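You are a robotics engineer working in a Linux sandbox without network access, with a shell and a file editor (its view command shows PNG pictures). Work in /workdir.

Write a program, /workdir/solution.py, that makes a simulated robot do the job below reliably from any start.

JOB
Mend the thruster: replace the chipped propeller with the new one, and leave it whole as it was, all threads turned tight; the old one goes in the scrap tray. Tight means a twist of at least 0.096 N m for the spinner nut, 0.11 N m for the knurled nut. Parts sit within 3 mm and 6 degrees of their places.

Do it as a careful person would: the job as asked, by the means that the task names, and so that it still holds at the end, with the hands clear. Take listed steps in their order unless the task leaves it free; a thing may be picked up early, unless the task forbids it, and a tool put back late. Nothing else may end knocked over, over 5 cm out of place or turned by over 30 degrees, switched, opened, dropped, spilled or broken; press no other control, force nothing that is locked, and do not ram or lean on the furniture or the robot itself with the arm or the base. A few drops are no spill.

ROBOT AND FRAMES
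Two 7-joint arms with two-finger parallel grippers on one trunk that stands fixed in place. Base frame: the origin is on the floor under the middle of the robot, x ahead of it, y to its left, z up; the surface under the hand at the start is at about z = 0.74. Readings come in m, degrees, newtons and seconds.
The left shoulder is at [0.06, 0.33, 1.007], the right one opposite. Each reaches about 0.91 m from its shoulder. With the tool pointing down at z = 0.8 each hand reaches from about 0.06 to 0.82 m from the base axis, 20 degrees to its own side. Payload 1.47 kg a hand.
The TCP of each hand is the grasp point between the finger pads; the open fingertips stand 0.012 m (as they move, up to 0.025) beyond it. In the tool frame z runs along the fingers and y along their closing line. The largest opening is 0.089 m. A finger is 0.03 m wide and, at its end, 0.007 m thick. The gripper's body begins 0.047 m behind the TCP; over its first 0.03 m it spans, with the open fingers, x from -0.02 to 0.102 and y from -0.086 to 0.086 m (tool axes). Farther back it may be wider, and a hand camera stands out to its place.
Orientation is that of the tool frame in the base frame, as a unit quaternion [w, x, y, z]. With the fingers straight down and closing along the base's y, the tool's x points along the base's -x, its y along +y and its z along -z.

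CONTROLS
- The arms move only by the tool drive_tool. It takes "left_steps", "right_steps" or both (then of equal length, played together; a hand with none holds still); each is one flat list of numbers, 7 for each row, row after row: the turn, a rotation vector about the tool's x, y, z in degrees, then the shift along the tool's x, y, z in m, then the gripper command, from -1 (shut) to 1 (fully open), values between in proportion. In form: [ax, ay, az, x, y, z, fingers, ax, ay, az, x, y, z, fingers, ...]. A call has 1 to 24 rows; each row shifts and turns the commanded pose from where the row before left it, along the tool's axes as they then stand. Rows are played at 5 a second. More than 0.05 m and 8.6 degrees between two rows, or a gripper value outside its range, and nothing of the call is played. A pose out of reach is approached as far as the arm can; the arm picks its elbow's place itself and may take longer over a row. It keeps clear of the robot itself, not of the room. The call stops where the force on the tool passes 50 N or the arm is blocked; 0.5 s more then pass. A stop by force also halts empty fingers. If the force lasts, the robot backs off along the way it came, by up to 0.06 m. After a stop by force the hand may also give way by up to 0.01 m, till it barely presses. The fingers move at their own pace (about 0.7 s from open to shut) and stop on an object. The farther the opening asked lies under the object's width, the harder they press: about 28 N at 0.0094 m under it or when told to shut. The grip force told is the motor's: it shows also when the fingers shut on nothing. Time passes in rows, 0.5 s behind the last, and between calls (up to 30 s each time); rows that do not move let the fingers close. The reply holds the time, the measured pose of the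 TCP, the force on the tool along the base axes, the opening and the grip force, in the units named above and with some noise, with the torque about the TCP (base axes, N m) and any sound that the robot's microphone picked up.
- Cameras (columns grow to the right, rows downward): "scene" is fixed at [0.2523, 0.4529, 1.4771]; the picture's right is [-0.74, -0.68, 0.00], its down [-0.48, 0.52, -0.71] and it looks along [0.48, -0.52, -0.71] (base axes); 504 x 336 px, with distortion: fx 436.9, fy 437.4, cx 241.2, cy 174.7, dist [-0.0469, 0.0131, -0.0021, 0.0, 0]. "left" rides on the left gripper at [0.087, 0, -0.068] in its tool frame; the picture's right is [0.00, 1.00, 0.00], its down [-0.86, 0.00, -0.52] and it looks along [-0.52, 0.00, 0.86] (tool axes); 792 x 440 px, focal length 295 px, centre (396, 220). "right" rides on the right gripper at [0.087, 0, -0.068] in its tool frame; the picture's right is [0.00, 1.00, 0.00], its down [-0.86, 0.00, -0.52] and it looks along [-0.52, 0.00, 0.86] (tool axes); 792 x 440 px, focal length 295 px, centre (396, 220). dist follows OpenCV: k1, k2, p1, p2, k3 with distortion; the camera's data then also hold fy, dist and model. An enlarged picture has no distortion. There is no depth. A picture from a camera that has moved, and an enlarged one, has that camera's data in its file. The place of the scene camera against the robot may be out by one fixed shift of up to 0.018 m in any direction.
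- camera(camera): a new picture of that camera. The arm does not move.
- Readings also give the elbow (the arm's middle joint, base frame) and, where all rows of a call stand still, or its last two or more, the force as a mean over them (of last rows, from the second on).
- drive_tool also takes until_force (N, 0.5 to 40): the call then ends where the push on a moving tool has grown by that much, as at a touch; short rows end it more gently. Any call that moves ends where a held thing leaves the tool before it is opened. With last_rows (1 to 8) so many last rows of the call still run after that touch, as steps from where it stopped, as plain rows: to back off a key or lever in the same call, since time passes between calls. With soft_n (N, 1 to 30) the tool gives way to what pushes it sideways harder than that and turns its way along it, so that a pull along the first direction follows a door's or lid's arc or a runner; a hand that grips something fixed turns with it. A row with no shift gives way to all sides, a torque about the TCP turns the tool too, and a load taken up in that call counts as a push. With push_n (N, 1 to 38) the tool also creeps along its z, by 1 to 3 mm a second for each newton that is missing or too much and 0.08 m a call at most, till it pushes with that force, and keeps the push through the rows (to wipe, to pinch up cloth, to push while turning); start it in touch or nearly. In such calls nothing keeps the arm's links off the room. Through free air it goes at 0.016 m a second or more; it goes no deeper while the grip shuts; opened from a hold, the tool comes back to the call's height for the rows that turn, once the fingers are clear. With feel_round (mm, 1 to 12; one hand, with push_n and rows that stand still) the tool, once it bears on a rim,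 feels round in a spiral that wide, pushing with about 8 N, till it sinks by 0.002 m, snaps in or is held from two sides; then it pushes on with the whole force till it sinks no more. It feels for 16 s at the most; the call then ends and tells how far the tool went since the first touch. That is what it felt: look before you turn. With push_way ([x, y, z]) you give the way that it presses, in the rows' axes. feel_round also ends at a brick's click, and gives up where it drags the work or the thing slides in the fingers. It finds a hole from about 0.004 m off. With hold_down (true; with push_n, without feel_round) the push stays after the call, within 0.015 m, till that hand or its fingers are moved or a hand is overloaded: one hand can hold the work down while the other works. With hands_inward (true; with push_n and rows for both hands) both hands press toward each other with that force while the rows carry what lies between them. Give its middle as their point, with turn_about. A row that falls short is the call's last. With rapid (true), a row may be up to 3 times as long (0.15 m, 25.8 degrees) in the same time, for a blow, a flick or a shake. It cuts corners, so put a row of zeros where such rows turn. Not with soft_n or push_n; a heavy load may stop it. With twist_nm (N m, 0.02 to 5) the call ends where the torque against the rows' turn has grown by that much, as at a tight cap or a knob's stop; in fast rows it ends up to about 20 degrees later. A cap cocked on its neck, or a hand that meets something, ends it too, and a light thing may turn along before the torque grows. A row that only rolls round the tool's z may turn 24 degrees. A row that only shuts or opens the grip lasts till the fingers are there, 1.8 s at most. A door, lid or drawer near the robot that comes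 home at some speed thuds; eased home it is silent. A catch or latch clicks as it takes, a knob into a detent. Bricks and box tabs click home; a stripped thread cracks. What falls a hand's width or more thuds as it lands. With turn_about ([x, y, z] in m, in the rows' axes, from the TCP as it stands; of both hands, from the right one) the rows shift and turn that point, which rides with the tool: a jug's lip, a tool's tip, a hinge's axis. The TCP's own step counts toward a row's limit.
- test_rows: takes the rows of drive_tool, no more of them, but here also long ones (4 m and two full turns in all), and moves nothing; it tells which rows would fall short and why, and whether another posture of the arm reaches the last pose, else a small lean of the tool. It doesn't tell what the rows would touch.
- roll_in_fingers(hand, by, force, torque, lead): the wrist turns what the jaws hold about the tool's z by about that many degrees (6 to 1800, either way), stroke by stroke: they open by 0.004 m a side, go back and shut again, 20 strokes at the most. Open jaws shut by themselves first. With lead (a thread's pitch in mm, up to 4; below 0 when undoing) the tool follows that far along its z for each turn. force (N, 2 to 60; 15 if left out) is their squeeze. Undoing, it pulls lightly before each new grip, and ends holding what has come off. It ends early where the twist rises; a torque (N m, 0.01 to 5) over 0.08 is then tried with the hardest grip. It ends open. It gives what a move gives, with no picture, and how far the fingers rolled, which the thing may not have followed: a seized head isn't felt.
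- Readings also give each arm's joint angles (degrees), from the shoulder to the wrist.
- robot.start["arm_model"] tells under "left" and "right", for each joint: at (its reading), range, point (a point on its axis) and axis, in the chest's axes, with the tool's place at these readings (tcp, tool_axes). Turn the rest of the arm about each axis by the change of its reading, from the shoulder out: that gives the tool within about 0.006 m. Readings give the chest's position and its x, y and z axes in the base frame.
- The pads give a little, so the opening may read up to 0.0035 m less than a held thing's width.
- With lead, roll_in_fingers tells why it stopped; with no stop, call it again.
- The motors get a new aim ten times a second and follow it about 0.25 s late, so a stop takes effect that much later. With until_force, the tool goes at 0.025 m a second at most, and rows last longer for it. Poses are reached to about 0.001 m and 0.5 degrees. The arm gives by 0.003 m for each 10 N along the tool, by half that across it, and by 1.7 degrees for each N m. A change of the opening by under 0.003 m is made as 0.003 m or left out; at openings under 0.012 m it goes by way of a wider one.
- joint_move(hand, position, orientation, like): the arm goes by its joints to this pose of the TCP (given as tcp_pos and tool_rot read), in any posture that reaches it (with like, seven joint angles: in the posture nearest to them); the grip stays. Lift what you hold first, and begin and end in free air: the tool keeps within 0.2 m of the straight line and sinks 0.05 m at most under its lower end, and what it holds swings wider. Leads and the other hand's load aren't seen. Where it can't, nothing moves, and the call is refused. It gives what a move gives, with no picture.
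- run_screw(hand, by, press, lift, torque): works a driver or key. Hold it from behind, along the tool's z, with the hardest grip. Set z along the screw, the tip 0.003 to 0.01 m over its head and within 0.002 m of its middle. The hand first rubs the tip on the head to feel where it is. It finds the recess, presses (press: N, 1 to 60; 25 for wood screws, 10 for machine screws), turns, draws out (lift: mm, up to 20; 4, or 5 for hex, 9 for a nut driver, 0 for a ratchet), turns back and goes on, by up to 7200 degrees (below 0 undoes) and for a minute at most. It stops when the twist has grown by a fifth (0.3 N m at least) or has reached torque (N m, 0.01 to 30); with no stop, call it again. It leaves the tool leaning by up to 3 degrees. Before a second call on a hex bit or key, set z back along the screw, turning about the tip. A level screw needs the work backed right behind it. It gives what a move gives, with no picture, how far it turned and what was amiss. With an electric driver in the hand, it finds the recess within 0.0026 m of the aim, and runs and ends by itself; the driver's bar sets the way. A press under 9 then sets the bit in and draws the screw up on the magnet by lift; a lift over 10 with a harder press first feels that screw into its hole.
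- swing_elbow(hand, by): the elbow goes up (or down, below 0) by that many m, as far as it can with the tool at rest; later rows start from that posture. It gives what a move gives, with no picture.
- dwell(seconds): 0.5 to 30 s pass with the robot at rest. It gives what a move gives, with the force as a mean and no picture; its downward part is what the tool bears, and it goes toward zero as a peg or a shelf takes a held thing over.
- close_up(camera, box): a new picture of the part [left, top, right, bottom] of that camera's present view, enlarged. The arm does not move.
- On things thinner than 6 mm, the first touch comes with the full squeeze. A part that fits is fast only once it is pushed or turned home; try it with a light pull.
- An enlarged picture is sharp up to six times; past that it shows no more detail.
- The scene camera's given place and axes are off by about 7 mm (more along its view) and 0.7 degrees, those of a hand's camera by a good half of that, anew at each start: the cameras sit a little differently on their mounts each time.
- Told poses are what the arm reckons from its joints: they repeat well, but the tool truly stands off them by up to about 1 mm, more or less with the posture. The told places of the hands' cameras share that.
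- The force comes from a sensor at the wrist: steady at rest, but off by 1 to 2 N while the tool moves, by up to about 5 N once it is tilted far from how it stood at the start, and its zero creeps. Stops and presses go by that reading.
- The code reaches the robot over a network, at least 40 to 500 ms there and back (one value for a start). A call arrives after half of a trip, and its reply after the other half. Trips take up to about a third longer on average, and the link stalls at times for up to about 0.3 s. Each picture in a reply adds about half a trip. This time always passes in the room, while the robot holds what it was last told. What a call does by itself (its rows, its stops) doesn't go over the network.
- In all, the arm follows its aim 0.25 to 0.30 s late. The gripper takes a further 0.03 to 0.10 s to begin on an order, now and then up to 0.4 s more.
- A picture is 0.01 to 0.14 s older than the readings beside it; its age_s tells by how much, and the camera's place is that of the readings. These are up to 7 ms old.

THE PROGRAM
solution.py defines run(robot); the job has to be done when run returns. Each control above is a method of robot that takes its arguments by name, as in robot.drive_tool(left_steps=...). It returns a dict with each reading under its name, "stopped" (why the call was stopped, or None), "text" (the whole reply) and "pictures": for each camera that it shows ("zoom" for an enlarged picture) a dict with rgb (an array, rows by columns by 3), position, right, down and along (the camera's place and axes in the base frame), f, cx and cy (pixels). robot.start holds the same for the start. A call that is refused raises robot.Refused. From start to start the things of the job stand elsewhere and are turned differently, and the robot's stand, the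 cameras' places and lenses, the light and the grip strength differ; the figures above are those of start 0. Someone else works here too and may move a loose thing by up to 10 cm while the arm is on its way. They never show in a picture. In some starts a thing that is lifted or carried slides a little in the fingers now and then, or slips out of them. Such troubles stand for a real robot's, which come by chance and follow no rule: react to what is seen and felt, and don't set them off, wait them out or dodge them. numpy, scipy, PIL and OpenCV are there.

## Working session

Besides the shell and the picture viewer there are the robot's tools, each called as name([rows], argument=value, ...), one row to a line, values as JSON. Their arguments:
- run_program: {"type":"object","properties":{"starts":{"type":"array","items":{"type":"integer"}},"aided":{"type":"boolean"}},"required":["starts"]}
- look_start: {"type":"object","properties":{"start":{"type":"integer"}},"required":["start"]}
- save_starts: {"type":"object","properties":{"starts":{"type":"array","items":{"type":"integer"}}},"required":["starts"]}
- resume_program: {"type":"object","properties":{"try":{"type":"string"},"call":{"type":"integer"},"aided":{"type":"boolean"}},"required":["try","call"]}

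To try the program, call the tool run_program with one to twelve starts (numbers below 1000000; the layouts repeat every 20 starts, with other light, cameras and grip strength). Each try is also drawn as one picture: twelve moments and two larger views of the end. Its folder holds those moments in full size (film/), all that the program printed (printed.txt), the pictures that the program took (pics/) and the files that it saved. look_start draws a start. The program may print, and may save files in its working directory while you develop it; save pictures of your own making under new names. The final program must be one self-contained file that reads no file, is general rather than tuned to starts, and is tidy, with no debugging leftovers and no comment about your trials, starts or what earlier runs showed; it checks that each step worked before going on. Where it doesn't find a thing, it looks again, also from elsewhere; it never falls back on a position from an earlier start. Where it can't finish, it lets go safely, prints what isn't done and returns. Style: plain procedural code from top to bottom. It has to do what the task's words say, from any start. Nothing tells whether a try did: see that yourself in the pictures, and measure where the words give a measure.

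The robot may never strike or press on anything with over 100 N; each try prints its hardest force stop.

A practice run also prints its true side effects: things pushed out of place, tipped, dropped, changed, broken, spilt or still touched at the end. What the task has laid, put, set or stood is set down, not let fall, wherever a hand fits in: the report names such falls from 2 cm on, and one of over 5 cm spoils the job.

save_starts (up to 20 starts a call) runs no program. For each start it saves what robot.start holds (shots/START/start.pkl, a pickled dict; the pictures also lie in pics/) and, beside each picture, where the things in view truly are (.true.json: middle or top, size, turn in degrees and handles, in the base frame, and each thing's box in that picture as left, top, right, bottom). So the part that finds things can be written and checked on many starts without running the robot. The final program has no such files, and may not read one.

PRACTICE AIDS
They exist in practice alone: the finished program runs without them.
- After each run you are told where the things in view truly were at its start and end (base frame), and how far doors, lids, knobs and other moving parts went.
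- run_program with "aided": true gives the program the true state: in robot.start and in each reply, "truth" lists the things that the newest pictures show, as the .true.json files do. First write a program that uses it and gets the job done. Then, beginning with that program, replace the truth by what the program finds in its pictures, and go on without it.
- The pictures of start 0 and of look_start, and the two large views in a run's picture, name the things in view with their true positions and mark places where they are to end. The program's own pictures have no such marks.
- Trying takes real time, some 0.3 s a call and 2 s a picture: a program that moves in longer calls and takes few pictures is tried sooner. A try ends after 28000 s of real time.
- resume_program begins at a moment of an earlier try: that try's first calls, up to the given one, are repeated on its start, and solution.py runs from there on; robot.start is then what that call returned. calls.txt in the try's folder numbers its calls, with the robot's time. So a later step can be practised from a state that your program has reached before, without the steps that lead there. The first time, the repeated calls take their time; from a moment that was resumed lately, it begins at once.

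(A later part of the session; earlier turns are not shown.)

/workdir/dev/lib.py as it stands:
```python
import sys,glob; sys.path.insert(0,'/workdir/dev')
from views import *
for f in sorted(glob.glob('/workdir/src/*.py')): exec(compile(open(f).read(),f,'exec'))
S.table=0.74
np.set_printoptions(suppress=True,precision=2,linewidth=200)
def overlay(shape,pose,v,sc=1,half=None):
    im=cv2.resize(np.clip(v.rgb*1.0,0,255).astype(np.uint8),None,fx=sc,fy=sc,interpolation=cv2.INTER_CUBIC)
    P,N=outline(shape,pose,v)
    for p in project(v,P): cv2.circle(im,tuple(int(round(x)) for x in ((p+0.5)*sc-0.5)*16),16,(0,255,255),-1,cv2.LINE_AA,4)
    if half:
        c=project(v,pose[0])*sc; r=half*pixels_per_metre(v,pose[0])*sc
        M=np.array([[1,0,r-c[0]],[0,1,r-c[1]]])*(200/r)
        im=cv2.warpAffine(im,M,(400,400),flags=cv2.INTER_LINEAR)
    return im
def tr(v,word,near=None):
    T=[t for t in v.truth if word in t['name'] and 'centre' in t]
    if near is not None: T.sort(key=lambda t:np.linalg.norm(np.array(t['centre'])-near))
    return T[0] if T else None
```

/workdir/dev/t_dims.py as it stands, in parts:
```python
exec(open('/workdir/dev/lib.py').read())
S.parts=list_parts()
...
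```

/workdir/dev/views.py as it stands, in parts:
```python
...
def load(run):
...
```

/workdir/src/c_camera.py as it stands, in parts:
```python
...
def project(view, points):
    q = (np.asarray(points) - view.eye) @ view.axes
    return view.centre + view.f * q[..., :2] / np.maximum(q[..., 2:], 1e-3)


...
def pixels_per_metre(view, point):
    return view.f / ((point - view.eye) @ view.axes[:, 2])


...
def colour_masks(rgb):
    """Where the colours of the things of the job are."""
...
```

run_program(starts=[2,7,13,16], aided=true)

```text
start 2: the program ran to its end; ended at 2736 s after 1700 calls; force stops 1, the hardest at 50 N; side effects: none; picture: runs/012_start2/film.png
truly, at the start (base frame, m): new propeller middle [0.392, 0.172, 0.753], turned 45.0 degrees; propeller nozzle middle [0.485, -0.07, 0.808], turned -90.0 degrees; spinner nut middle [0.485, -0.07, 0.834], turned -90.0 degrees; knurled nut middle [0.485, -0.024, 0.836], turned -90.0 degrees; knurled nut middle [0.485, -0.116, 0.836], turned -90.0 degrees; chipped propeller middle [0.485, -0.07, 0.809], turned -90.0 degrees; scrap top [0.482, -0.203, 0.744], turned 14.0 degrees; scrap tray middle [0.482, -0.203, 0.755], turned 14.0 degrees; cell tester middle [0.441, -0.412, 0.772], turned -76.0 degrees; grease pot middle [0.373, -0.412, 0.763], turned -83.0 degrees; shaft oiler middle [0.305, -0.412, 0.781], turned -97.0 degrees; receiver battery middle [0.509, -0.412, 0.768], turned -104.0 degrees; blue plug middle [0.481, 0.291, 0.746], turned -179.0 degrees; green plug middle [0.361, 0.281, 0.746], turned -179.0 degrees; leaflet middle [0.704, -0.051, 0.873], turned -81.0 degrees; spares case middle [0.577, -0.412, 0.763], turned -90.0 degrees
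truly, at the end (base frame, m): new propeller middle [0.359, -0.068, 0.753], turned -136.0 degrees; propeller nozzle middle [0.341, -0.079, 0.771], turned 156.0 degrees; spinner nut middle [0.589, 0.047, 0.75], turned 96.0 degrees; knurled nut middle [0.371, 0.002, 0.749], turned 122.0 degrees; knurled nut middle [0.372, -0.142, 0.749], turned 60.0 degrees; chipped propeller middle [0.485, -0.07, 0.809], turned -90.0 degrees; scrap top [0.479, -0.199, 0.744], turned 14.0 degrees; shaft oiler middle [0.305, -0.412, 0.781], turned -97.0 degrees; grease pot middle [0.373, -0.412, 0.763], turned -83.0 degrees; cell tester middle [0.441, -0.412, 0.772], turned -76.0 degrees; yellow plug middle [0.301, 0.348, 0.747], turned -179.0 degrees; red plug middle [0.419, 0.438, 0.747], turned -1.0 degrees; green plug middle [0.361, 0.281, 0.746], turned -179.0 degrees; receiver battery middle [0.509, -0.412, 0.768], turned -104.0 degrees; blue plug middle [0.481, 0.291, 0.746], turned -179.0 degrees; pond caddy middle [0.395, -0.612, 0.755], turned -90.0 degrees

start 7: the program ran to its end; ended at 2187 s after 1337 calls; force stops 2, the hardest at 50 N; side effects: none; picture: runs/012_start7/film.png
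truly, at the start (base frame, m): new propeller middle [0.653, 0.246, 0.753], turned -1.0 degrees; propeller nozzle middle [0.535, 0.03, 0.808], turned -90.0 degrees; spinner nut middle [0.535, 0.03, 0.834], turned -90.0 degrees; knurled nut middle [0.535, 0.076, 0.836], turned -90.0 degrees; knurled nut middle [0.535, -0.016, 0.836], turned -90.0 degrees; chipped propeller middle [0.535, 0.03, 0.809], turned -90.0 degrees; scrap top [0.513, -0.102, 0.744], turned 154.0 degrees; scrap tray middle [0.513, -0.102, 0.755], turned 154.0 degrees; shaft oiler middle [0.355, -0.312, 0.781], turned -97.0 degrees; grease pot middle [0.423, -0.313, 0.763], turned -83.0 degrees; cell tester middle [0.491, -0.313, 0.772], turned -76.0 degrees; green plug middle [0.411, 0.381, 0.746], turned -179.0 degrees; blue plug middle [0.531, 0.391, 0.746], turned -179.0 degrees; receiver battery middle [0.559, -0.313, 0.768], turned -104.0 degrees; yellow plug middle [0.351, 0.448, 0.747], turned -179.0 degrees
truly, at the end (base frame, m): new propeller middle [0.474, 0.077, 0.753], turned -33.0 degrees; propeller nozzle middle [0.443, 0.192, 0.758], turned -19.0 degrees; spinner nut middle [0.52, -0.031, 0.76], turned 164.0 degrees; knurled nut middle [0.415, -0.042, 0.749], turned -23.0 degrees; knurled nut middle [0.421, 0.107, 0.749], turned -69.0 degrees; chipped propeller middle [0.535, 0.03, 0.809], turned -90.0 degrees; scrap top [0.516, -0.107, 0.744], turned 154.0 degrees; shaft oiler middle [0.355, -0.312, 0.781], turned -97.0 degrees; yellow plug middle [0.351, 0.448, 0.747], turned -179.0 degrees; grease pot middle [0.423, -0.313, 0.763], turned -83.0 degrees; green plug middle [0.411, 0.381, 0.746], turned -179.0 degrees; cell tester middle [0.491, -0.313, 0.772], turned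 -76.0 degrees; pond caddy middle [0.445, -0.512, 0.755], turned -90.0 degrees; red plug middle [0.469, 0.538, 0.747], turned -1.0 degrees; blue plug middle [0.531, 0.391, 0.746], turned -179.0 degrees; spares case middle [0.627, -0.312, 0.763], turned -90.0 degrees

start 13: the program ran to its end; ended at 3344 s after 2212 calls; force stops 0; side effects: none; picture: runs/012_start13/film.png
truly, at the start (base frame, m): new propeller middle [0.573, 0.227, 0.753], turned -163.0 degrees; propeller nozzle middle [0.485, 0.03, 0.808], turned -90.0 degrees; spinner nut middle [0.485, 0.03, 0.834], turned -90.0 degrees; knurled nut middle [0.485, 0.076, 0.836], turned -90.0 degrees; knurled nut middle [0.485, -0.016, 0.836], turned -90.0 degrees; chipped propeller middle [0.485, 0.03, 0.809], turned -90.0 degrees; scrap top [0.394, -0.058, 0.744], turned -159.0 degrees; scrap tray middle [0.394, -0.058, 0.755], turned -159.0 degrees; cell tester middle [0.441, -0.312, 0.772], turned -76.0 degrees; grease pot middle [0.373, -0.312, 0.763], turned -83.0 degrees; shaft oiler middle [0.305, -0.312, 0.781], turned -97.0 degrees; receiver battery middle [0.509, -0.312, 0.768], turned -104.0 degrees; green plug middle [0.361, 0.381, 0.746], turned -179.0 degrees; spares case middle [0.577, -0.312, 0.763], turned -90.0 degrees
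truly, at the end (base frame, m): new propeller middle [0.146, 0.164, 0.059], turned 109.0 degrees; propeller nozzle middle [0.473, 0.132, 0.758], turned 1.0 degrees; spinner nut middle [0.486, -0.141, 0.752], turned 90.0 degrees; knurled nut middle [0.322, 0.062, 0.749], turned -54.0 degrees; knurled nut middle [0.147, 0.068, 0.056], turned -95.0 degrees; chipped propeller middle [0.485, 0.03, 0.809], turned -90.0 degrees; scrap top [0.394, -0.058, 0.744], turned -158.0 degrees; shaft oiler middle [0.305, -0.312, 0.781], turned -97.0 degrees; grease pot middle [0.373, -0.312, 0.763], turned -83.0 degrees; green plug middle [0.361, 0.381, 0.746], turned -179.0 degrees; yellow plug middle [0.301, 0.448, 0.747], turned -179.0 degrees; cell tester middle [0.441, -0.312, 0.772], turned -76.0 degrees; pond caddy middle [0.395, -0.512, 0.755], turned -90.0 degrees; blue plug middle [0.481, 0.391, 0.746], turned -179.0 degrees; red plug middle [0.419, 0.538, 0.747], turned -1.0 degrees; receiver battery middle [0.509, -0.312, 0.768], turned -104.0 degrees

start 16: the program ran to its end; ended at 4114 s after 2596 calls; force stops 0; side effects: nd nut1 on the floor; picture: runs/012_start16/film.png
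truly, at the start (base frame, m): new propeller middle [0.642, 0.006, 0.753], turned 89.0 degrees; propeller nozzle middle [0.535, -0.07, 0.808], turned -90.0 degrees; spinner nut middle [0.535, -0.07, 0.834], turned -90.0 degrees; knurled nut middle [0.535, -0.024, 0.836], turned -90.0 degrees; knurled nut middle [0.535, -0.116, 0.836], turned -90.0 degrees; chipped propeller middle [0.535, -0.07, 0.809], turned -90.0 degrees; scrap top [0.487, -0.189, 0.744], turned 149.0 degrees; green plug middle [0.411, 0.281, 0.746], turned -179.0 degrees; scrap tray middle [0.487, -0.189, 0.755], turned 149.0 degrees; blue plug middle [0.531, 0.291, 0.746], turned -179.0 degrees; yellow plug middle [0.351, 0.348, 0.747], turned -179.0 degrees; shaft oiler middle [0.355, -0.412, 0.781], turned -97.0 degrees; grease pot middle [0.423, -0.413, 0.763], turned -83.0 degrees
truly, at the end (base frame, m): new propeller middle [0.481, -0.099, 0.753], turned 174.0 degrees; propeller nozzle middle [0.441, 0.092, 0.758], turned 48.0 degrees; spinner nut middle [0.143, 0.114, 0.056], turned -112.0 degrees; knurled nut middle [0.421, 0.006, 0.749], turned 126.0 degrees; knurled nut middle [0.147, 0.368, 0.01], turned 5.0 degrees; chipped propeller middle [0.535, -0.07, 0.809], turned -90.0 degrees; scrap top [0.487, -0.19, 0.744], turned 149.0 degrees; shaft oiler middle [0.355, -0.412, 0.781], turned -97.0 degrees; grease pot middle [0.423, -0.413, 0.763], turned -83.0 degrees; yellow plug middle [0.351, 0.348, 0.747], turned -179.0 degrees; red plug middle [0.469, 0.438, 0.747], turned -1.0 degrees; green plug middle [0.411, 0.281, 0.746], turned -179.0 degrees; receiver battery middle [0.559, -0.413, 0.768], turned -104.0 degrees; blue plug middle [0.531, 0.291, 0.746], turned -179.0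 degrees; pond caddy middle [0.445, -0.612, 0.755], turned -90.0 degrees; scrap tray middle [0.487, -0.19, 0.755], turned 149.0 degrees
```

```bash
cd /workdir; for s in 2 7 13 16; do echo "== $s"; grep -E '^@@|RAISED Slipped|Traceback|passed 50|force on the tool' runs/012_start$s/log.txt | grep -v "^< \+\(set_down\|park\|fetch\|turn_up\|lay_out\)" | cut -c1-200; done
```

```text
== 2
      #27   54.0 drive l n24 [397.8  71.5 765.1] y142.7 l0.3 r0.1 F [-0.3, -0.2, -0.1] Mz 0.01 w 0.0295 0.1 q [ 39  14  -2 139   1  27  -1] STOP 17 (left hand): the force on the tool changed by as muc
@@ dropped new propeller [419.1 -69.4]
@@ recovered new propeller in 41 s
@@ recovered new propeller in 63 s
@@ dropped new propeller [423.8 -69.4]
@@ recovered new propeller in 63 s
      #298  483.5 drive r n17 [363.2 -63.2 787.8] y-123.9 l0.2 r-0.0 F [0.2, -0.2, 0.7] Mz 0.0 w 0.0149 28.1 q [ 20   8  21 143  -5  30 -11] STOP 8 (right hand): the force on the tool changed by as mu
@@ dropped knurled nut [ 385.2 -132.4]
      #392  658.4 drive r n12 [374.7  11.2 772.4] y-133.0 l-0.2 r-0.1 F [0.1, 0.5, 0.5] Mz -0.02 w 0.0204 27.5 q [ 33  19  14 130  -8  33   6] STOP 10 (right hand): the force on the tool changed by as
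<fetch RAISED Slipped()
      #460  773.9 drive r n10 [366.2  10.9 765.1] y136.9 l-0.0 r-0.1 F [0.3, 0.0, 0.8] Mz 0.0 w 0.0187 28.0 q [  2  26  45 130 -32  35 114] STOP 9 (right hand): the force on the tool changed by as muc
      #488  827.0 drive r n10 [ 372.7 -158.2  769.5] y91.7 l-29.8 r-0.1 F [0.5, 0.3, 0.5] Mz 0.02 w 0.0204 28.1 q [-71  33  76 159 -11  12 102] stops so far: 1, the hardest at 50 N | STOP 6 (right han
@@ recovered knurled nut in 279 s
@@ dropped knurled nut [ 391.7 -128.2]
@@ recovered knurled nut in 67 s
@@ dropped knurled nut [ 419.4 -110.7]
@@ recovered knurled nut in 31 s
      #578  979.8 drive r n12 [ 371.8 -148.6  775.6] y-88.9 l0.0 r-0.2 F [0.1, -0.1, 0.3] Mz -0.01 w 0.0211 28.1 q [ 21   3   9 152  -1  26 -60] stops so far: 1, the hardest at 50 N | STOP 8 (right ha
      #629 1089.8 drive r n10 [370.9   2.5 769.6] y-72.9 l0.1 r0.1 F [0.3, 0.0, 0.4] Mz -0.01 w 0.0211 27.8 q [ 19  20  27 132 -16  32 -48] stops so far: 1, the hardest at 50 N | STOP 8 (right hand): 
@@ dropped nozzle [ 428.9 -131.2]
@@ recovered nozzle in 33 s
@@ dropped nozzle [ 410. -152.]
@@ FAILED nozzle the nozzle was not found
@@ dropped spinner nut [450.7  -2.6]
@@ FAILED spinner nut the spinner nut was not found
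== 7
      #25   43.1 drive r n24 [446.4 172.  764.9] y-127.7 l0.2 r-0.1 F [0.0, 0.4, 0.4] Mz 0.01 w 0.0295 0.0 q [46 46  8 85 -7 50  4] STOP 17 (right hand): the force on the tool changed by as much as wa
@@ dropped new propeller [430.   31.1]
@@ FAILED new propeller the new propeller was not found
@@ dropped knurled nut [469.5  74.4]
      #564  878.8 drive r n10 [426.8 120.6 769.3] y-114.5 l-29.8 r-0.1 F [1.2, -1.5, 1.1] Mz -0.13 w 0.022 28.3 q [ 38  71  40  45 -39 103   1] STOP 8 (right hand): the force on the tool changed by as
      #590  921.9 drive r n10 [421.9 106.3 765.8] y-129.8 l0.0 r0.0 F [-0.1, -0.6, 0.5] Mz -0.01 w 0.0205 27.1 q [ 30  37  23 104 -20  43  13] STOP 9 (right hand): the force on the tool changed by as 
      #615  967.8 drive r n10 [428.1 121.2 769.2] y-114.7 l-30.0 r0.0 F [1.1, -1.3, 1.7] Mz -0.13 w 0.0205 28.1 q [ 44  68  23  45 -25 100  -4] STOP 7 (right hand): the force on the tool changed by as
@@ recovered knurled nut in 215 s
@@ dropped knurled nut [436.5  96.1]
      #690 1091.9 drive r n10 [420.8 106.3 766. ] y-129.7 l-0.1 r-0.0 F [0.2, -0.7, 1.3] Mz -0.01 w 0.0205 27.7 q [ 50  34   0 105   0  41   0] STOP 10 (right hand): the force on the tool changed by a
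      #715 1138.2 drive r n10 [427.2 120.4 769.2] y-114.6 l-30.0 r0.2 F [0.9, -1.9, 1.6] Mz -0.14 w 0.0205 27.7 q [ 40  70  33  45 -33 102  -1] STOP 7 (right hand): the force on the tool changed by as
@@ recovered knurled nut in 167 s
@@ dropped knurled nut [464.2  77.9]
      #793 1264.3 drive r n10 [483.9 147.7 765.1] y13.3 l-0.0 r0.1 F [0.3, -0.5, 1.0] Mz 0.0 w 0.0205 28.0 q [  31   50   24   82  -23   53 -132] STOP 10 (right hand): the force on the tool changed by
      #826 1326.5 drive l n10 [409.8  96.  769. ] y43.2 l-29.5 r0.0 F [0.7, -0.8, 0.3] Mz 0.11 w 0.0205 27.0 q [ 36  15   8 137 -54  40 -47] STOP 7 (left hand): the force on the tool changed by as muc
@@ recovered knurled nut in 198 s
      #859 1382.7 drive r n11 [421.8 107.1 769.4] y-85.1 l0.4 r-0.2 F [0.5, -0.3, 0.6] Mz 0.01 w 0.0211 27.6 q [ 43  34   8 105  -6  42 -41] STOP 10 (right hand): the force on the tool changed by as m
      #914 1494.3 drive l n10 [415.1 -41.1 769.2] y89.0 l0.5 r-0.0 F [0.7, -0.6, 0.1] Mz 0.02 w 0.0205 27.4 q [ 33  26  13 119  -9  36 -38] STOP 9 (left hand): the force on the tool changed by as much
@@ dropped nozzle [482.  123.9]
@@ recovered nozzle in 58 s
@@ dropped nozzle [472.6 140.4]
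@@ recovered nozzle in 56 s
      #1013 1645.2 drive l n21 [448.6 190.7 788. ] y160.2 l0.5 r0.1 F [0.6, -0.9, 0.5] Mz 0.01 w 0.058 27.8 q [  9   8  10 141  -3  30   2] STOP 11 (left hand): the force on the tool changed by as muc
@@ dropped spinner nut [497.2 -34.7]
      #1103 1814.2 drive l n12 [518.4 -36.9 794. ] y75.5 l0.0 r0.2 F [0.8, -1.4, 0.5] Mz 0.03 w 0.0319 0.1 q [ 18  37  24  98 -19  49 -54] STOP 11 (left hand): the force on the tool changed by as much
      #1119 1839.9 drive l n11 [518.3 -36.6 794.2] y75.5 l-0.0 r0.4 F [0.7, -0.7, 1.4] Mz 0.03 w 0.0316 0.1 q [ 18  37  24  98 -19  49 -54] STOP 11 (left hand): the force on the tool changed by as muc
      #1135 1865.0 drive l n11 [518.  -36.9 794. ] y75.5 l-0.1 r-0.2 F [-0.1, -0.1, 1.0] Mz 0.01 w 0.0325 0.2 q [ 19  37  24  99 -19  48 -54] STOP 8 (left hand): the force on the tool changed by as mu
      #1151 1890.6 drive l n11 [518.6 -36.7 794. ] y75.4 l0.0 r0.2 F [0.3, -0.5, 1.0] Mz 0.01 w 0.0316 0.0 q [ 18  37  24  98 -19  49 -54] STOP 10 (left hand): the force on the tool changed by as much
      #1166 1915.2 drive l n12 [520.1 -30.5 794.1] y75.2 l0.1 r0.4 F [0.8, -0.9, 1.1] Mz 0.03 w 0.0325 0.1 q [ 18  37  23  99 -18  49 -55] STOP 11 (left hand): the force on the tool changed by as much
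      #1167 1916.4 drive l n6 [518.6 -30.2 799.2] y74.9 l0.5 r-0.2 F [0.5, -0.8, 0.3] Mz 0.0 w 0.0325 0.0 q [ 18  36  24 100 -18  48 -56] stops so far: 1, the hardest at 50 N | STOP 4 (left hand): the
      #1182 1940.0 drive l n10 [518.7 -36.8 794. ] y75.0 l0.2 r-0.0 F [0.4, -1.0, 1.3] Mz 0.02 w 0.0316 0.2 q [ 19  37  24  98 -19  48 -55] stops so far: 1, the hardest at 50 N | STOP 8 (left hand): t
      #1198 1965.0 drive l n12 [518.1 -37.  794.1] y75.6 l0.2 r0.1 F [0.2, -1.5, 1.0] Mz 0.03 w 0.0319 0.0 q [ 19  37  24  98 -18  49 -54] stops so far: 1, the hardest at 50 N | STOP 12 (left hand): t
      #1214 1990.1 drive l n10 [518.9 -36.4 794. ] y74.7 l0.2 r-0.0 F [0.6, -1.2, 1.2] Mz 0.02 w 0.0319 0.1 q [ 19  37  24  98 -18  48 -55] stops so far: 1, the hardest at 50 N | STOP 8 (left hand): t
      #1229 2014.4 drive l n11 [521.2 -30.3 793.2] y75.2 l-0.3 r-0.4 F [0.7, -1.2, 0.5] Mz 0.02 w 0.0316 0.1 q [ 18  36  23  99 -19  48 -55] stops so far: 1, the hardest at 50 N | STOP 11 (left hand):
      #1242 2034.3 drive l n14 [523.  -22.4 837.8] y75.5 l0.1 r0.2 F [2.5, -2.4, -1.4] Mz 0.0 w 0.0319 1.6 q [ 17  32  24  99 -15  53 -58] stops so far: 1, the hardest at 50 N | STOP 13 (left hand): t
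      #1259 2060.0 drive l n10 [518.8 -36.3 793.9] y75.0 l0.0 r0.2 F [0.2, -1.5, 0.6] Mz 0.02 w 0.0319 0.5 q [ 19  37  23  98 -18  49 -55] stops so far: 1, the hardest at 50 N | STOP 10 (left hand): t
      #1274 2084.5 drive l n11 [519.7 -29.7 792.6] y75.0 l-0.2 r-0.3 F [0.4, -1.5, 0.8] Mz 0.03 w 0.0325 0.3 q [ 19  36  22 100 -18  48 -55] stops so far: 1, the hardest at 50 N | STOP 9 (left hand): 
      #1275 2086.1 drive l n6 [518.3 -30.3 835.2] y75.0 l0.3 r0.0 F [1.7, -1.9, -0.3] Mz 0.0 w 0.0325 0.1 q [ 18  32  24  99 -16  53 -57] stops so far: 2, the hardest at 50 N | STOP 5 (left hand): the
      #1288 2105.4 drive l n14 [522.4 -22.2 845.4] y75.6 l-0.3 r-0.1 F [0.6, -1.3, 1.0] Mz 0.03 w 0.0316 0.0 q [ 17  31  24  98 -15  54 -57] stops so far: 2, the hardest at 50 N | STOP 12 (left hand):
      #1304 2131.0 drive l n11 [518.9 -36.2 794. ] y75.7 l0.3 r0.1 F [0.1, -1.3, 1.2] Mz 0.02 w 0.0325 0.2 q [ 19  37  23  98 -18  48 -55] stops so far: 2, the hardest at 50 N | STOP 9 (left hand): th
      #1320 2157.1 drive l n11 [518.7 -35.5 794.1] y75.3 l-0.2 r-0.1 F [0.9, -1.5, 1.7] Mz 0.03 w 0.0316 0.0 q [ 19  37  23  99 -18  48 -54] stops so far: 2, the hardest at 50 N | STOP 10 (left hand):
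      #1334 2179.4 drive l n14 [522.7 -23.  822.3] y75.3 l-0.0 r-0.3 F [1.4, -1.4, 0.2] Mz 0.02 w 0.0319 0.4 q [ 18  33  23 100 -16  51 -57] stops so far: 2, the hardest at 50 N | STOP 14 (left hand):
@@ FAILED spinner nut the spinner nut could not be picked up
== 13
      #23   39.7 drive r n24 [401.3 169.5 765.2] y-124.5 l0.2 r-0.0 F [-0.1, 0.0, 0.4] Mz 0.01 w 0.0305 0.0 q [48 41  9 94 -8 46  5] STOP 17 (right hand): the force on the tool changed by as much as w
@@ dropped new propeller [436.1  71.7]
@@ FAILED new propeller the new propeller was not found
@@ dropped knurled nut [401.6  44.8]
@@ FAILED knurled nut the knurled nut was not found
<park RAISED Slipped()
@@ dropped nozzle [442.3 104.4]
@@ recovered nozzle in 60 s
@@ dropped nozzle [424.4 135.6]
      #1281 1870.4 drive l n11 [465.9 131.7 796.9] y-179.2 l-0.0 r0.1 F [-1.0, 0.1, 1.0] Mz -0.06 w 0.074 0.0 q [ -2  15  28 132 -12  35  35] STOP 10 (left hand): the force on the tool changed by as m
      #1297 1896.3 drive l n12 [466.2 131.9 797.2] y-179.0 l-0.0 r0.1 F [-0.9, -0.2, 0.8] Mz -0.08 w 0.074 0.1 q [ -3  15  28 132 -12  36  36] STOP 12 (left hand): the force on the tool changed by as 
      #1313 1922.7 drive l n11 [466.4 132.  797.2] y-179.1 l-0.1 r0.2 F [-0.6, 0.0, 1.1] Mz -0.05 w 0.074 0.0 q [ -3  15  29 132 -12  36  36] STOP 9 (left hand): the force on the tool changed by as mu
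      #1329 1947.9 drive l n12 [466.4 131.3 797.7] y-179.0 l0.0 r0.0 F [-1.5, 0.5, 0.3] Mz -0.08 w 0.074 0.1 q [ -5  15  30 132 -13  36  36] STOP 11 (left hand): the force on the tool changed by as mu
      #1344 1971.1 drive l n12 [473.  131.9 828. ] y-179.4 l0.1 r0.3 F [-0.2, -0.1, 0.2] Mz -0.03 w 0.074 0.1 q [  0  11  26 130  -7  40  31] STOP 3 (left hand): the force on the tool changed by as mu
      #1359 1994.3 drive l n10 [465.9 132.2 795.6] y-179.3 l-0.0 r0.3 F [-0.2, -0.2, 0.3] Mz -0.02 w 0.074 0.0 q [  0  14  26 132 -10  35  34] STOP 8 (left hand): the force on the tool changed by as m
      #1375 2020.1 drive l n11 [467.1 132.3 797.5] y-179.2 l0.2 r0.0 F [0.1, -0.1, 0.2] Mz -0.02 w 0.074 0.0 q [ -1  14  27 132 -11  35  35] STOP 10 (left hand): the force on the tool changed by as mu
      #1389 2042.2 drive l n13 [480.  132.  831.7] y-179.4 l0.0 r-0.2 F [-0.4, 0.5, 0.9] Mz -0.04 w 0.074 0.0 q [  0  12  26 128  -8  42  32] STOP 13 (left hand): the force on the tool changed by as m
      #1405 2067.1 drive l n11 [465.8 131.4 797.4] y-179.0 l0.0 r0.0 F [-0.9, 0.5, 0.5] Mz -0.09 w 0.074 0.0 q [  0  14  26 132 -11  35  35] STOP 8 (left hand): the force on the tool changed by as muc
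      #1418 2087.4 drive l n13 [473.2 132.  828.2] y-179.2 l-0.1 r-0.0 F [-0.1, 0.1, 0.2] Mz -0.03 w 0.074 0.0 q [ -1  11  26 130  -8  41  32] STOP 13 (left hand): the force on the tool changed by as 
      #1433 2111.6 drive l n12 [466.1 131.9 796.5] y-178.9 l0.2 r0.2 F [0.0, -0.1, 0.3] Mz -0.02 w 0.074 0.0 q [ -1  14  26 132 -11  35  35] STOP 11 (left hand): the force on the tool changed by as mu
      #1447 2133.9 drive l n13 [480.6 132.  831.3] y-179.1 l-0.0 r0.3 F [-0.9, 1.0, 1.9] Mz -0.06 w 0.074 0.1 q [ -1  12  26 128  -7  41  31] STOP 13 (left hand): the force on the tool changed by as m
      #1460 2154.5 drive l n14 [473.  131.8 823.5] y-179.2 l-0.3 r-0.3 F [-0.3, 0.2, 0.5] Mz -0.04 w 0.074 0.0 q [  0  12  26 130  -8  40  32] STOP 14 (left hand): the force on the tool changed by as 
      #1475 2178.9 drive l n11 [466.3 132.2 796.6] y-179.3 l-0.1 r0.2 F [0.1, -0.1, 0.0] Mz -0.03 w 0.074 0.0 q [  0  14  26 132 -11  35  34] STOP 9 (left hand): the force on the tool changed by as mu
      #1489 2200.4 drive l n13 [479.9 131.3 831.6] y-179.3 l-0.1 r-0.0 F [-0.5, 0.3, 1.2] Mz -0.05 w 0.074 0.1 q [  0  12  25 128  -8  42  32] STOP 13 (left hand): the force on the tool changed by as 
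      #1503 2222.5 drive l n15 [480.2 132.  830.9] y-179.0 l0.1 r0.3 F [-2.1, 1.4, 3.6] Mz -0.13 w 0.074 0.3 q [  1  11  24 129  -7  41  31] STOP 15 (left hand): the force on the tool changed by as mu
@@ FAILED nozzle the nozzle could not be picked up
@@ dropped spinner nut [484.9 -97.5]
      #1581 2370.3 drive r n11 [577.7 -70.3 773. ] y62.1 l-0.1 r-0.2 F [-0.6, -1.1, 0.1] Mz 0.0 w 0.0185 27.6 q [ 36  36 -10 102   9  43 139] STOP 9 (right hand): the force on the tool changed by as m
      #1609 2415.4 drive r n10 [581.5 -63.2 765.9] y62.3 l0.2 r0.1 F [-1.0, -1.1, 0.4] Mz 0.01 w 0.0187 27.6 q [ 37  38 -11  99  10  44 138] STOP 9 (right hand): the force on the tool changed by as mu
      #1635 2462.2 drive r n10 [ 500.7 -133.4  769.6] y-156.1 l-29.3 r0.2 F [-1.0, -1.2, 0.1] Mz -0.03 w 0.0187 27.5 q [14 42 13 91 -8 78  6] STOP 7 (right hand): the force on the tool changed by as m
@@ recovered spinner nut in 179 s
@@ dropped spinner nut [484.9 -45.5]
      #2049 3073.9 drive r n12 [577.9 -69.8 774.8] y62.4 l0.2 r-0.0 F [-0.8, -1.1, 0.1] Mz 0.01 w 0.0192 27.9 q [ 47  38 -23 101  20  46 132] STOP 8 (right hand): the force on the tool changed by as m
      #2076 3120.8 drive r n10 [ 500.4 -134.4  769.4] y-156.0 l-29.5 r-0.4 F [-1.2, -1.5, 0.4] Mz -0.06 w 0.0187 27.9 q [22 41  3 91 -2 77  1] STOP 7 (right hand): the force on the tool changed by as 
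@@ recovered spinner nut in 655 s
      #2113 3178.7 drive r n10 [487.2 -79.6 794.6] y117.9 l-0.0 r0.2 F [-1.5, -1.5, 1.4] Mz 0.01 w 0.036 0.6 q [ 27  20   3 122  -2  38  94] STOP 7 (right hand): the force on the tool changed by as mu
      #2129 3203.6 drive r n12 [476.5 -74.  794.6] y-146.5 l-0.5 r0.2 F [-1.4, -1.5, 1.1] Mz 0.02 w 0.0325 0.1 q [ 20  20  12 123  -7  38   3] STOP 8 (right hand): the force on the tool changed by as 
      #2151 3241.8 drive r n11 [ 537.7 -104.7  772.4] y-154.7 l-0.2 r0.2 F [-0.5, -1.0, 0.4] Mz 0.01 w 0.0192 28.0 q [ 17  28   9 115  -7  38   5] STOP 9 (right hand): the force on the tool changed by
      #2177 3290.1 drive r n10 [ 498.6 -134.6  769.5] y-156.1 l-29.1 r0.0 F [-0.7, -1.3, 0.1] Mz -0.03 w 0.0187 27.8 q [ 50  46 -34  92  21  80 -15] STOP 7 (right hand): the force on the tool changed 
@@ recovered spinner nut in 167 s
      #2204 3332.3 drive r n10 [ 485.3 -141.1  768.2] y-155.9 l1.0 r-0.1 F [-0.8, -1.4, 0.2] Mz 0.02 w 0.0192 28.1 q [ 58  23 -34 130  24  32 -17] STOP 8 (right hand): the force on the tool changed by
== 16
      #25   48.2 drive l n24 [450.   77.6 764.6] y146.9 l-0.0 r-0.1 F [0.4, 0.3, 0.0] Mz 0.01 w 0.0295 0.1 q [ 23  20  10 130  -7  31   5] STOP 17 (left hand): the force on the tool changed by as much
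@@ dropped new propeller [467.7 -69.8]
@@ recovered new propeller in 40 s
@@ dropped new propeller [429.1 -69.8]
      #247  400.8 drive r n10 [ 476.  -102.   792.1] y46.8 l0.2 r-0.3 F [-0.1, 0.7, 0.5] Mz 0.01 w 0.0536 0.1 q [ 44  18 -15 127   7  36 157] STOP 7 (right hand): the force on the tool changed by as m
      #263  431.5 drive r n12 [ 476.2 -101.9  791.8] y46.7 l0.1 r-0.3 F [-0.6, -0.1, 0.5] Mz 0.0 w 0.0536 0.0 q [ 35  17  -6 127   2  36 160] STOP 9 (right hand): the force on the tool changed by as m
      #279  462.2 drive r n11 [ 476.8 -101.5  792. ] y47.0 l-0.0 r-0.3 F [-0.5, 0.1, 0.2] Mz 0.0 w 0.0536 0.1 q [ 32  17  -3 127   1  36 161] STOP 8 (right hand): the force on the tool changed by as m
      #295  492.5 drive r n11 [ 476.  -102.1  791.9] y46.7 l0.2 r-0.2 F [-0.4, 0.1, 0.4] Mz 0.0 w 0.0536 0.0 q [ 28  17   1 127  -1  36 163] STOP 7 (right hand): the force on the tool changed by as mu
      #311  522.8 drive r n10 [ 476.6 -102.3  791.9] y46.7 l-0.1 r-0.2 F [-0.9, 0.0, 0.1] Mz 0.0 w 0.0536 0.1 q [ 25  17   4 127  -2  36 164] STOP 7 (right hand): the force on the tool changed by as m
      #327  552.9 drive r n10 [ 476.  -101.9  792.1] y46.8 l-0.1 r-0.0 F [-0.7, 0.2, 0.4] Mz 0.0 w 0.0536 0.0 q [ 23  17   6 128  -3  36 164] STOP 5 (right hand): the force on the tool changed by as m
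      #342  582.7 drive r n11 [480.3 -97.5 792.2] y46.5 l-0.1 r-0.0 F [-1.1, -0.2, 0.0] Mz -0.01 w 0.0536 0.1 q [ 24  18   5 126  -2  36 164] STOP 7 (right hand): the force on the tool changed by as m
      #357  611.5 drive r n10 [ 476.5 -102.4  792.2] y46.7 l-0.3 r0.0 F [-0.6, 0.0, 0.4] Mz 0.0 w 0.0536 0.1 q [ 22  17   6 128  -3  36 164] STOP 5 (right hand): the force on the tool changed by as mu
      #373  641.8 drive r n11 [ 476.8 -102.5  792.2] y46.7 l-0.1 r-0.0 F [-0.5, 0.2, 0.6] Mz -0.01 w 0.0536 0.0 q [ 22  17   7 127  -4  36 164] STOP 8 (right hand): the force on the tool changed by as
      #388  672.3 drive r n11 [480.7 -97.  792.4] y47.0 l-0.0 r-0.3 F [0.0, 0.0, -0.4] Mz 0.0 w 0.0536 0.1 q [ 24  18   5 126  -3  36 164] STOP 8 (right hand): the force on the tool changed by as much
      #403  702.3 drive r n10 [ 476.1 -102.8  792.3] y46.7 l0.1 r0.0 F [-0.4, 0.2, 0.0] Mz -0.01 w 0.0536 0.1 q [ 23  17   6 127  -3  36 164] STOP 5 (right hand): the force on the tool changed by as m
      #418  733.0 drive r n11 [481.1 -97.1 793.1] y46.7 l-0.2 r-0.1 F [-0.3, 0.2, -0.5] Mz -0.01 w 0.0536 0.0 q [ 24  18   5 126  -2  36 164] STOP 8 (right hand): the force on the tool changed by as m
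      #433  763.2 drive r n11 [ 476.5 -102.8  792. ] y46.5 l0.2 r-0.1 F [-0.4, 0.3, 0.2] Mz -0.01 w 0.0536 0.0 q [ 23  17   6 127  -3  36 164] STOP 8 (right hand): the force on the tool changed by as 
      #447  790.2 drive r n16 [484.9 -92.2 825.4] y46.7 l0.0 r0.3 F [-0.7, -0.1, -0.4] Mz -0.02 w 0.0536 0.0 q [ 26  15   3 124  -1  42 163] STOP 16 (right hand): the force on the tool changed by as m
      #463  821.8 drive r n11 [ 475.8 -102.   792.1] y46.6 l-0.0 r0.1 F [-0.6, -0.1, 0.2] Mz -0.02 w 0.0536 0.0 q [ 24  17   5 127  -2  36 164] STOP 7 (right hand): the force on the tool changed by as
      #477  845.9 drive r n16 [476.  -92.8 848.8] y-43.4 l0.0 r0.0 F [-0.7, -0.5, 1.3] Mz -0.01 w 0.0536 0.1 q [   8   12   22  124   -6   45 -102] STOP 11 (right hand): the force on the tool changed 
@@ FAILED new propeller the new propeller could not be picked up
@@ dropped knurled nut [440.3 -59.9]
      #556  996.4 drive r n11 [ 416.3 -103.7  764.7] y-118.9 l-0.1 r-0.1 F [-0.1, 0.0, -0.3] Mz 0.0 w 0.0338 0.0 q [ 19  14  12 139  -6  28 -24] STOP 11 (right hand): the force on the tool changed by 
      #565 1014.2 drive r n10 [484.1  47.1 765.3] y6.8 l-0.3 r-0.1 F [0.4, 0.4, -0.4] Mz 0.0 w 0.0205 28.3 q [  12   40   33  104  -30   45 -126] STOP 9 (right hand): the force on the tool changed by 
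      #592 1064.8 drive r n10 [414.6 -42.4 769.3] y-68.1 l-29.9 r-0.1 F [0.3, 0.4, -0.5] Mz -0.1 w 0.0205 28.2 q [ 49  26   0 118 -32  55 -39] STOP 6 (right hand): the force on the tool changed by as 
@@ recovered knurled nut in 156 s
@@ dropped knurled nut [439.  -59.8]
      #651 1160.9 drive r n11 [512.4  -2.6 794.6] y-54.8 l-0.2 r0.1 F [0.3, 0.2, -1.1] Mz -0.01 w 0.0338 0.1 q [ 13  32  25 106 -19  45 -77] STOP 10 (right hand): the force on the tool changed by as m
      #667 1188.5 drive r n10 [514.2  -0.4 793.7] y-69.8 l-0.2 r0.1 F [-0.6, 2.4, -0.9] Mz 0.0 w 0.0338 0.1 q [ 15  32  23 106 -18  45 -62] STOP 10 (right hand): the force on the tool changed by as mu
      #683 1215.8 drive r n11 [514.3  -1.7 799.2] y-69.8 l-0.1 r-0.1 F [-0.5, -0.2, -0.1] Mz -0.02 w 0.0346 0.1 q [ 14  32  24 106 -17  46 -63] STOP 7 (right hand): the force on the tool changed by as
      #699 1243.7 drive r n12 [510.5  -2.7 786.9] y-39.6 l-0.1 r0.0 F [-0.4, 0.7, -0.9] Mz -0.01 w 0.0335 0.0 q [ 12  33  27 107 -21  45 -90] STOP 12 (right hand): the force on the tool changed by as 
@@ recovered knurled nut in 143 s
@@ dropped knurled nut [411.6 -56.9]
@@ FAILED knurled nut the knurled nut was not found
      #1451 2394.2 drive r n11 [421.3   6.1 769.6] y-77.0 l-0.1 r-0.1 F [0.5, 1.0, -0.7] Mz -0.02 w 0.0205 28.0 q [ 21  24  22 123 -16  35 -49] STOP 10 (right hand): the force on the tool changed by a
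@@ dropped nozzle [495.3  -1.3]
@@ recovered nozzle in 69 s
@@ dropped nozzle [472.3  38.8]
@@ recovered nozzle in 95 s
      #1568 2597.2 drive r n16 [440.9  91.1 778.9] y-131.9 l0.4 r-0.1 F [0.6, 0.8, 0.1] Mz -0.03 w 0.058 27.7 q [ 44  33   4 105  -3  42   2] STOP 9 (right hand): the force on the tool changed by as m
@@ dropped spinner nut [452.1 -97.3]
@@ FAILED spinner nut the spinner nut was not found
```

```bash
cd /workdir
cat > dev/slips.py <<'EOF'
import sys,re,glob
for f in sorted(sum([glob.glob(a+'/log.txt') for a in sys.argv[1:]],[])):
    L=open(f).read().split('\n'); last=-9
    for i,l in enumerate(L):
        if 'RAISED Slipped' in l:
            if i-last>1:
                mv=[x for x in L[max(0,i-60):i] if x.lstrip().startswith('#') or ' drive ' in x][-2:]
                part=[x for x in L[:i] if re.match(r'>\s*fetch',x)][-1].split('(')[1].split(',')[0]
                print(f.split('/')[1],part,l.split()[0:2],' || '.join(re.sub(r' y-?\d.*','',m.strip()) for m in mv))
            last=i
EOF
python3 dev/slips.py 'runs/009*' 'runs/011*' 'runs/012*' | cut -c1-220
```

```text
009_start11 spinner nut ['<', 'set_down'] #290  584.2 drive l n8 [301.1  60.8 887.2] || #291  586.7 drive l n21 [300.9  59.6 845.2]
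011_start13 spinner nut ['<', 'set_down'] #387  642.5 drive l n2 [ 424.3 -173.2  897.2] || #388  644.0 drive l n4 [ 425.4 -172.8  825.9]
011_start15 spinner nut ['<', 'lift'] #462  724.8 drive r n5 [412.1 -20.8 787.3] || #463  726.4 drive r n5 [411.9 -20.3 886.9]
011_start2 knurled nut ['<', 'set_down'] #217  365.2 drive r n4 [368.2 -69.5 886.7] || #218  367.1 drive r n5 [368.4 -68.9 886.5]
012_start13 knurled nut ['<', 'set_down'] #1193 1735.2 drive l n10 [370.7 103.2 891. ] || #1194 1736.6 drive l n4 [371.4 103.5 820.9]
012_start2 knurled nut ['<', 'set_down'] #415  701.8 drive r n9 [ 376.3 -139.2  893.2] || #416  703.8 drive r n6 [ 376.8 -138.5  893.4]
```

View /workdir/runs/012_start7/film.png

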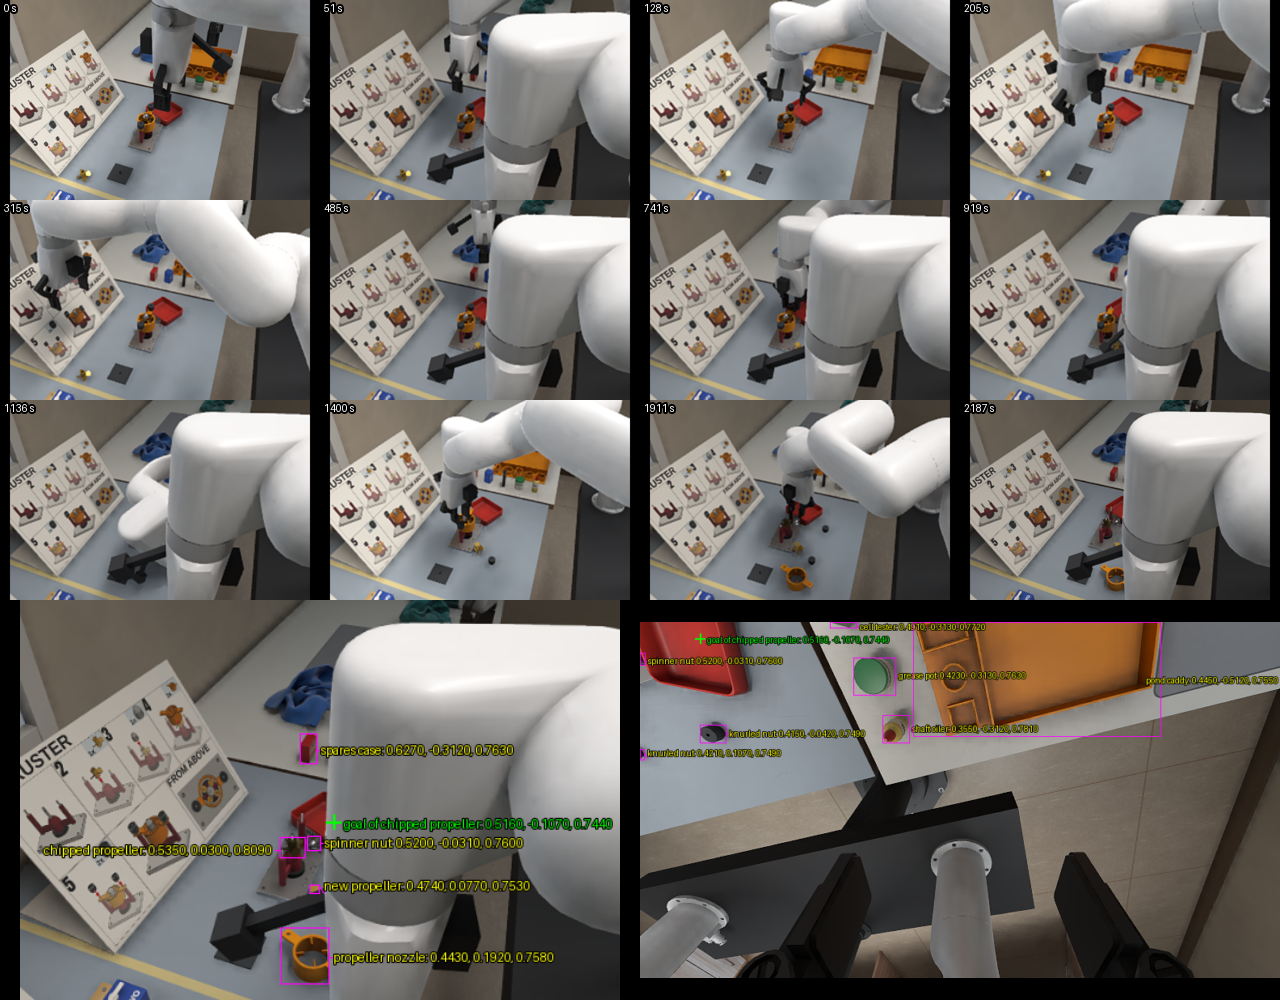

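```bash
cd /workdir && cat > dev/seg.sh <<'EOF'
#!/bin/sh
# seg.sh run_dir 'end pattern' n : key lines between the last drop/slip before the pattern and it
awk -v pat="$2" '/^@@ dropped|RAISED Slipped/{n=0} {a[n++]=$0} $0~pat{for(i=0;i<n;i++)print a[i]; exit}' $1/log.txt | grep -E '^@@|^<.*(examine|likely|grasp|lift|set_down|inspect -> F)' | sed 's/ cpu .*//; s/np.float64//g; s/  */ /g' | sed "s/TRUE {'name.*'centre': \(\[[^]]*\]\).*'tilt': \([0-9.]*\).*/TRUE \1 \2/" | cut -c1-170 | head -${3:-20}
EOF
chmod +x dev/seg.sh; dev/seg.sh runs/012_start2 'FAILED nozzle' 12; dev/seg.sh runs/012_start2 'FAILED spinner' 22;  dev/seg.sh runs/012_start7 'FAILED new' 14
```

```text
@@ dropped nozzle [ 410. -152.]
< examine -> share 0.00 
< inspect -> False TRUE [0.341, -0.079, 0.771] 147
< likely_places -> [[336.6 -83. 759.1],[ 378.6 -101. 769.4]]
< examine -> share 0.27 at [340.9 -79.7 761.5] tilt 176.8 yaw 26.9 | err [-0.1 -0.7 -9.5] true tilt 147 yaw 156.0 col 0.69
< inspect -> False TRUE [0.341, -0.079, 0.771] 147
< examine -> share 0.15 at [ 380.7 -101.6 774.5] tilt 90.5 yaw -104.0 | err [ 39.7 -22.6 3.5] true tilt 147 yaw 156.0 col 0.29
< inspect -> False TRUE [0.341, -0.079, 0.771] 147
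< likely_places -> []
< likely_places -> []
< likely_places -> []
< likely_places -> [[338.9 -81.4 759.1],[368.9 -47.4 769.4],[ 294.9 -115.4 777.4],[306.9 -41.4 777.4]]
@@ dropped spinner nut [450.7 -2.6]
< examine -> share 0.32 at [455.9 -15.5 750.1] tilt 87.2 yaw -88.8 | err [-130.1 -61.5 -3.9] true tilt 55 yaw 83.0 col 1.00
< inspect -> False TRUE [0.586, 0.046, 0.754] 55
< likely_places -> [[482.9 77.5 752.6],[392.9 -94.5 752.6],[516.9 -14.5 752.6],[474.9 -68.5 760.6]]
< examine -> share 0.41 at [490. 79.9 757. ] tilt 79.9 yaw 90.2 | err [-96. 33.9 3. ] true tilt 55 yaw 83.0 col 1.00
< inspect -> False TRUE [0.586, 0.046, 0.754] 55
< examine -> share 0.20 at [ 385.6 -112.5 751.1] tilt 92.2 yaw -10.7 | err [-200.4 -158.5 -2.9] true tilt 55 yaw 83.0 col 0.99
< inspect -> False TRUE [0.586, 0.046, 0.754] 55
< examine -> share 0.34 at [513.6 -16.1 750. ] tilt 86.2 yaw -90.5 | err [-72.4 -62.1 -4. ] true tilt 55 yaw 83.0 col 1.00
< inspect -> False TRUE [0.586, 0.046, 0.754] 55
< likely_places -> [[392.9 -91.4 752.6],[454.9 -71.4 752.6],[ 480.9 -101.4 750.6],[514.9 -13.4 752.6]]
< examine -> share 0.25 at [393.2 -92. 748.2] tilt 86.0 yaw -21.4 | err [-192.8 -138. -5.8] true tilt 55 yaw 83.0 col 0.68
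< inspect -> False TRUE [0.586, 0.046, 0.754] 55
< examine -> share 0.28 at [454.8 -71. 749.9] tilt 4.5 yaw 0.0 | err [-131.2 -117. -4.1] true tilt 55 yaw 83.0 col 1.00
< inspect -> False TRUE [0.586, 0.046, 0.754] 55
< examine -> share 0.30 at [ 480.8 -105.6 756.3] tilt 95.0 yaw 177.7 | err [-105.2 -151.6 2.3] true tilt 55 yaw 83.0 col 0.56
< inspect -> False TRUE [0.586, 0.046, 0.754] 55
< likely_places -> [[578.9 46.6 752.6],[518.9 -9.4 752.6],[454.9 -13.4 752.6],[482.9 78.6 752.6]]
< examine -> share 0.39 at [582.3 46.6 754.3] tilt 88.9 yaw 171.4 | err [-3.7 0.6 0.3] true tilt 55 yaw 83.0 col 1.00
< inspect -> False TRUE [0.586, 0.046, 0.754] 55
< examine -> share 0.32 at [513.4 -15.5 750. ] tilt 87.8 yaw -89.8 | err [-72.6 -61.5 -4. ] true tilt 55 yaw 83.0 col 1.00
< inspect -> False TRUE [0.586, 0.046, 0.754] 55
@@ dropped new propeller [430. 31.1]
< examine -> share 0.00 
< inspect -> False TRUE [0.473, 0.077, 0.753] 123
< likely_places -> []
< likely_places -> []
< likely_places -> []
< likely_places -> []
< likely_places -> []
< likely_places -> []
< likely_places -> []
< likely_places -> []
< likely_places -> []
< likely_places -> [[745.3 -24.9 753.4]]
< examine -> share 0.10 at [739.7 -41.5 753.8] tilt 122.9 yaw -6.0 | err [ 266.7 -118.5 0.8] true tilt 123 yaw -33.0 col 0.11
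```

```bash
cd /workdir && cat dev/views.py; cat > /tmp/t.py <<'EOF'
exec(open('/workdir/dev/lib.py').read())
V=load('runs/012_start7')
print(len(V))
sel=[v for v in V if v.part==5 and v.caller in('find','inspect')]
ims=[]
for v in sel:
    t=tr(v,'new propeller')
    if t and t['tilt']>100 and len(ims)<12:
        c=project(v,np.array(t['centre'])); r=0.04*pixels_per_metre(v,np.array(t['centre']))
        if not (0<c[0]<v.rgb.shape[1] and 0<c[1]<v.rgb.shape[0]): continue
        M=np.array([[1,0,r-c[0]],[0,1,r-c[1]]])*(120/r)
        m=colour_masks(v.rgb)
        a=cv2.warpAffine(v.rgb.astype(np.uint8),M,(240,240)); b=cv2.warpAffine(np.dstack([m['brass'],m['olive'],m['orange']]).astype(np.uint8)*255,M,(240,240))
        cv2.putText(a,'%d %s'%(v.n,v.caller),(2,14),0,0.5,(255,255,255))
        ims.append(np.vstack([a,b]))
from PIL import Image
Image.fromarray(np.hstack(ims[:6])).save('/tmp/a.png')
EOF
python3 /tmp/t.py
```

```text
import pickle, cv2, numpy as np, sys
from types import SimpleNamespace
def load(run):
    out=[]
    with open(run+'/views.pkl','rb') as f:
        while True:
            try: d=pickle.load(f)
            except EOFError: break
            d['rgb']=cv2.imdecode(d['rgb'],cv2.IMREAD_COLOR).astype(np.float32)
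            out.append(SimpleNamespace(**d))
    return out
def sheet(ims,cols,out,sc=1.0,labels=None):
    ims=[cv2.resize(np.clip(i,0,255).astype(np.uint8),None,fx=sc,fy=sc,interpolation=cv2.INTER_AREA if sc<1 else cv2.INTER_CUBIC) for i in ims]
    h=max(i.shape[0] for i in ims); w=max(i.shape[1] for i in ims)
    rows=-(-len(ims)//cols); S=np.zeros((rows*h,cols*w,3),np.uint8)
    for k,i in enumerate(ims):
        i=np.ascontiguousarray(i)
        if labels: cv2.putText(i,str(labels[k]),(3,14),0,0.45,(0,255,0),1)
        S[k//cols*h:k//cols*h+i.shape[0],k%cols*w:k%cols*w+i.shape[1]]=i
    cv2.imwrite(out,S[...,::-1])
233
```

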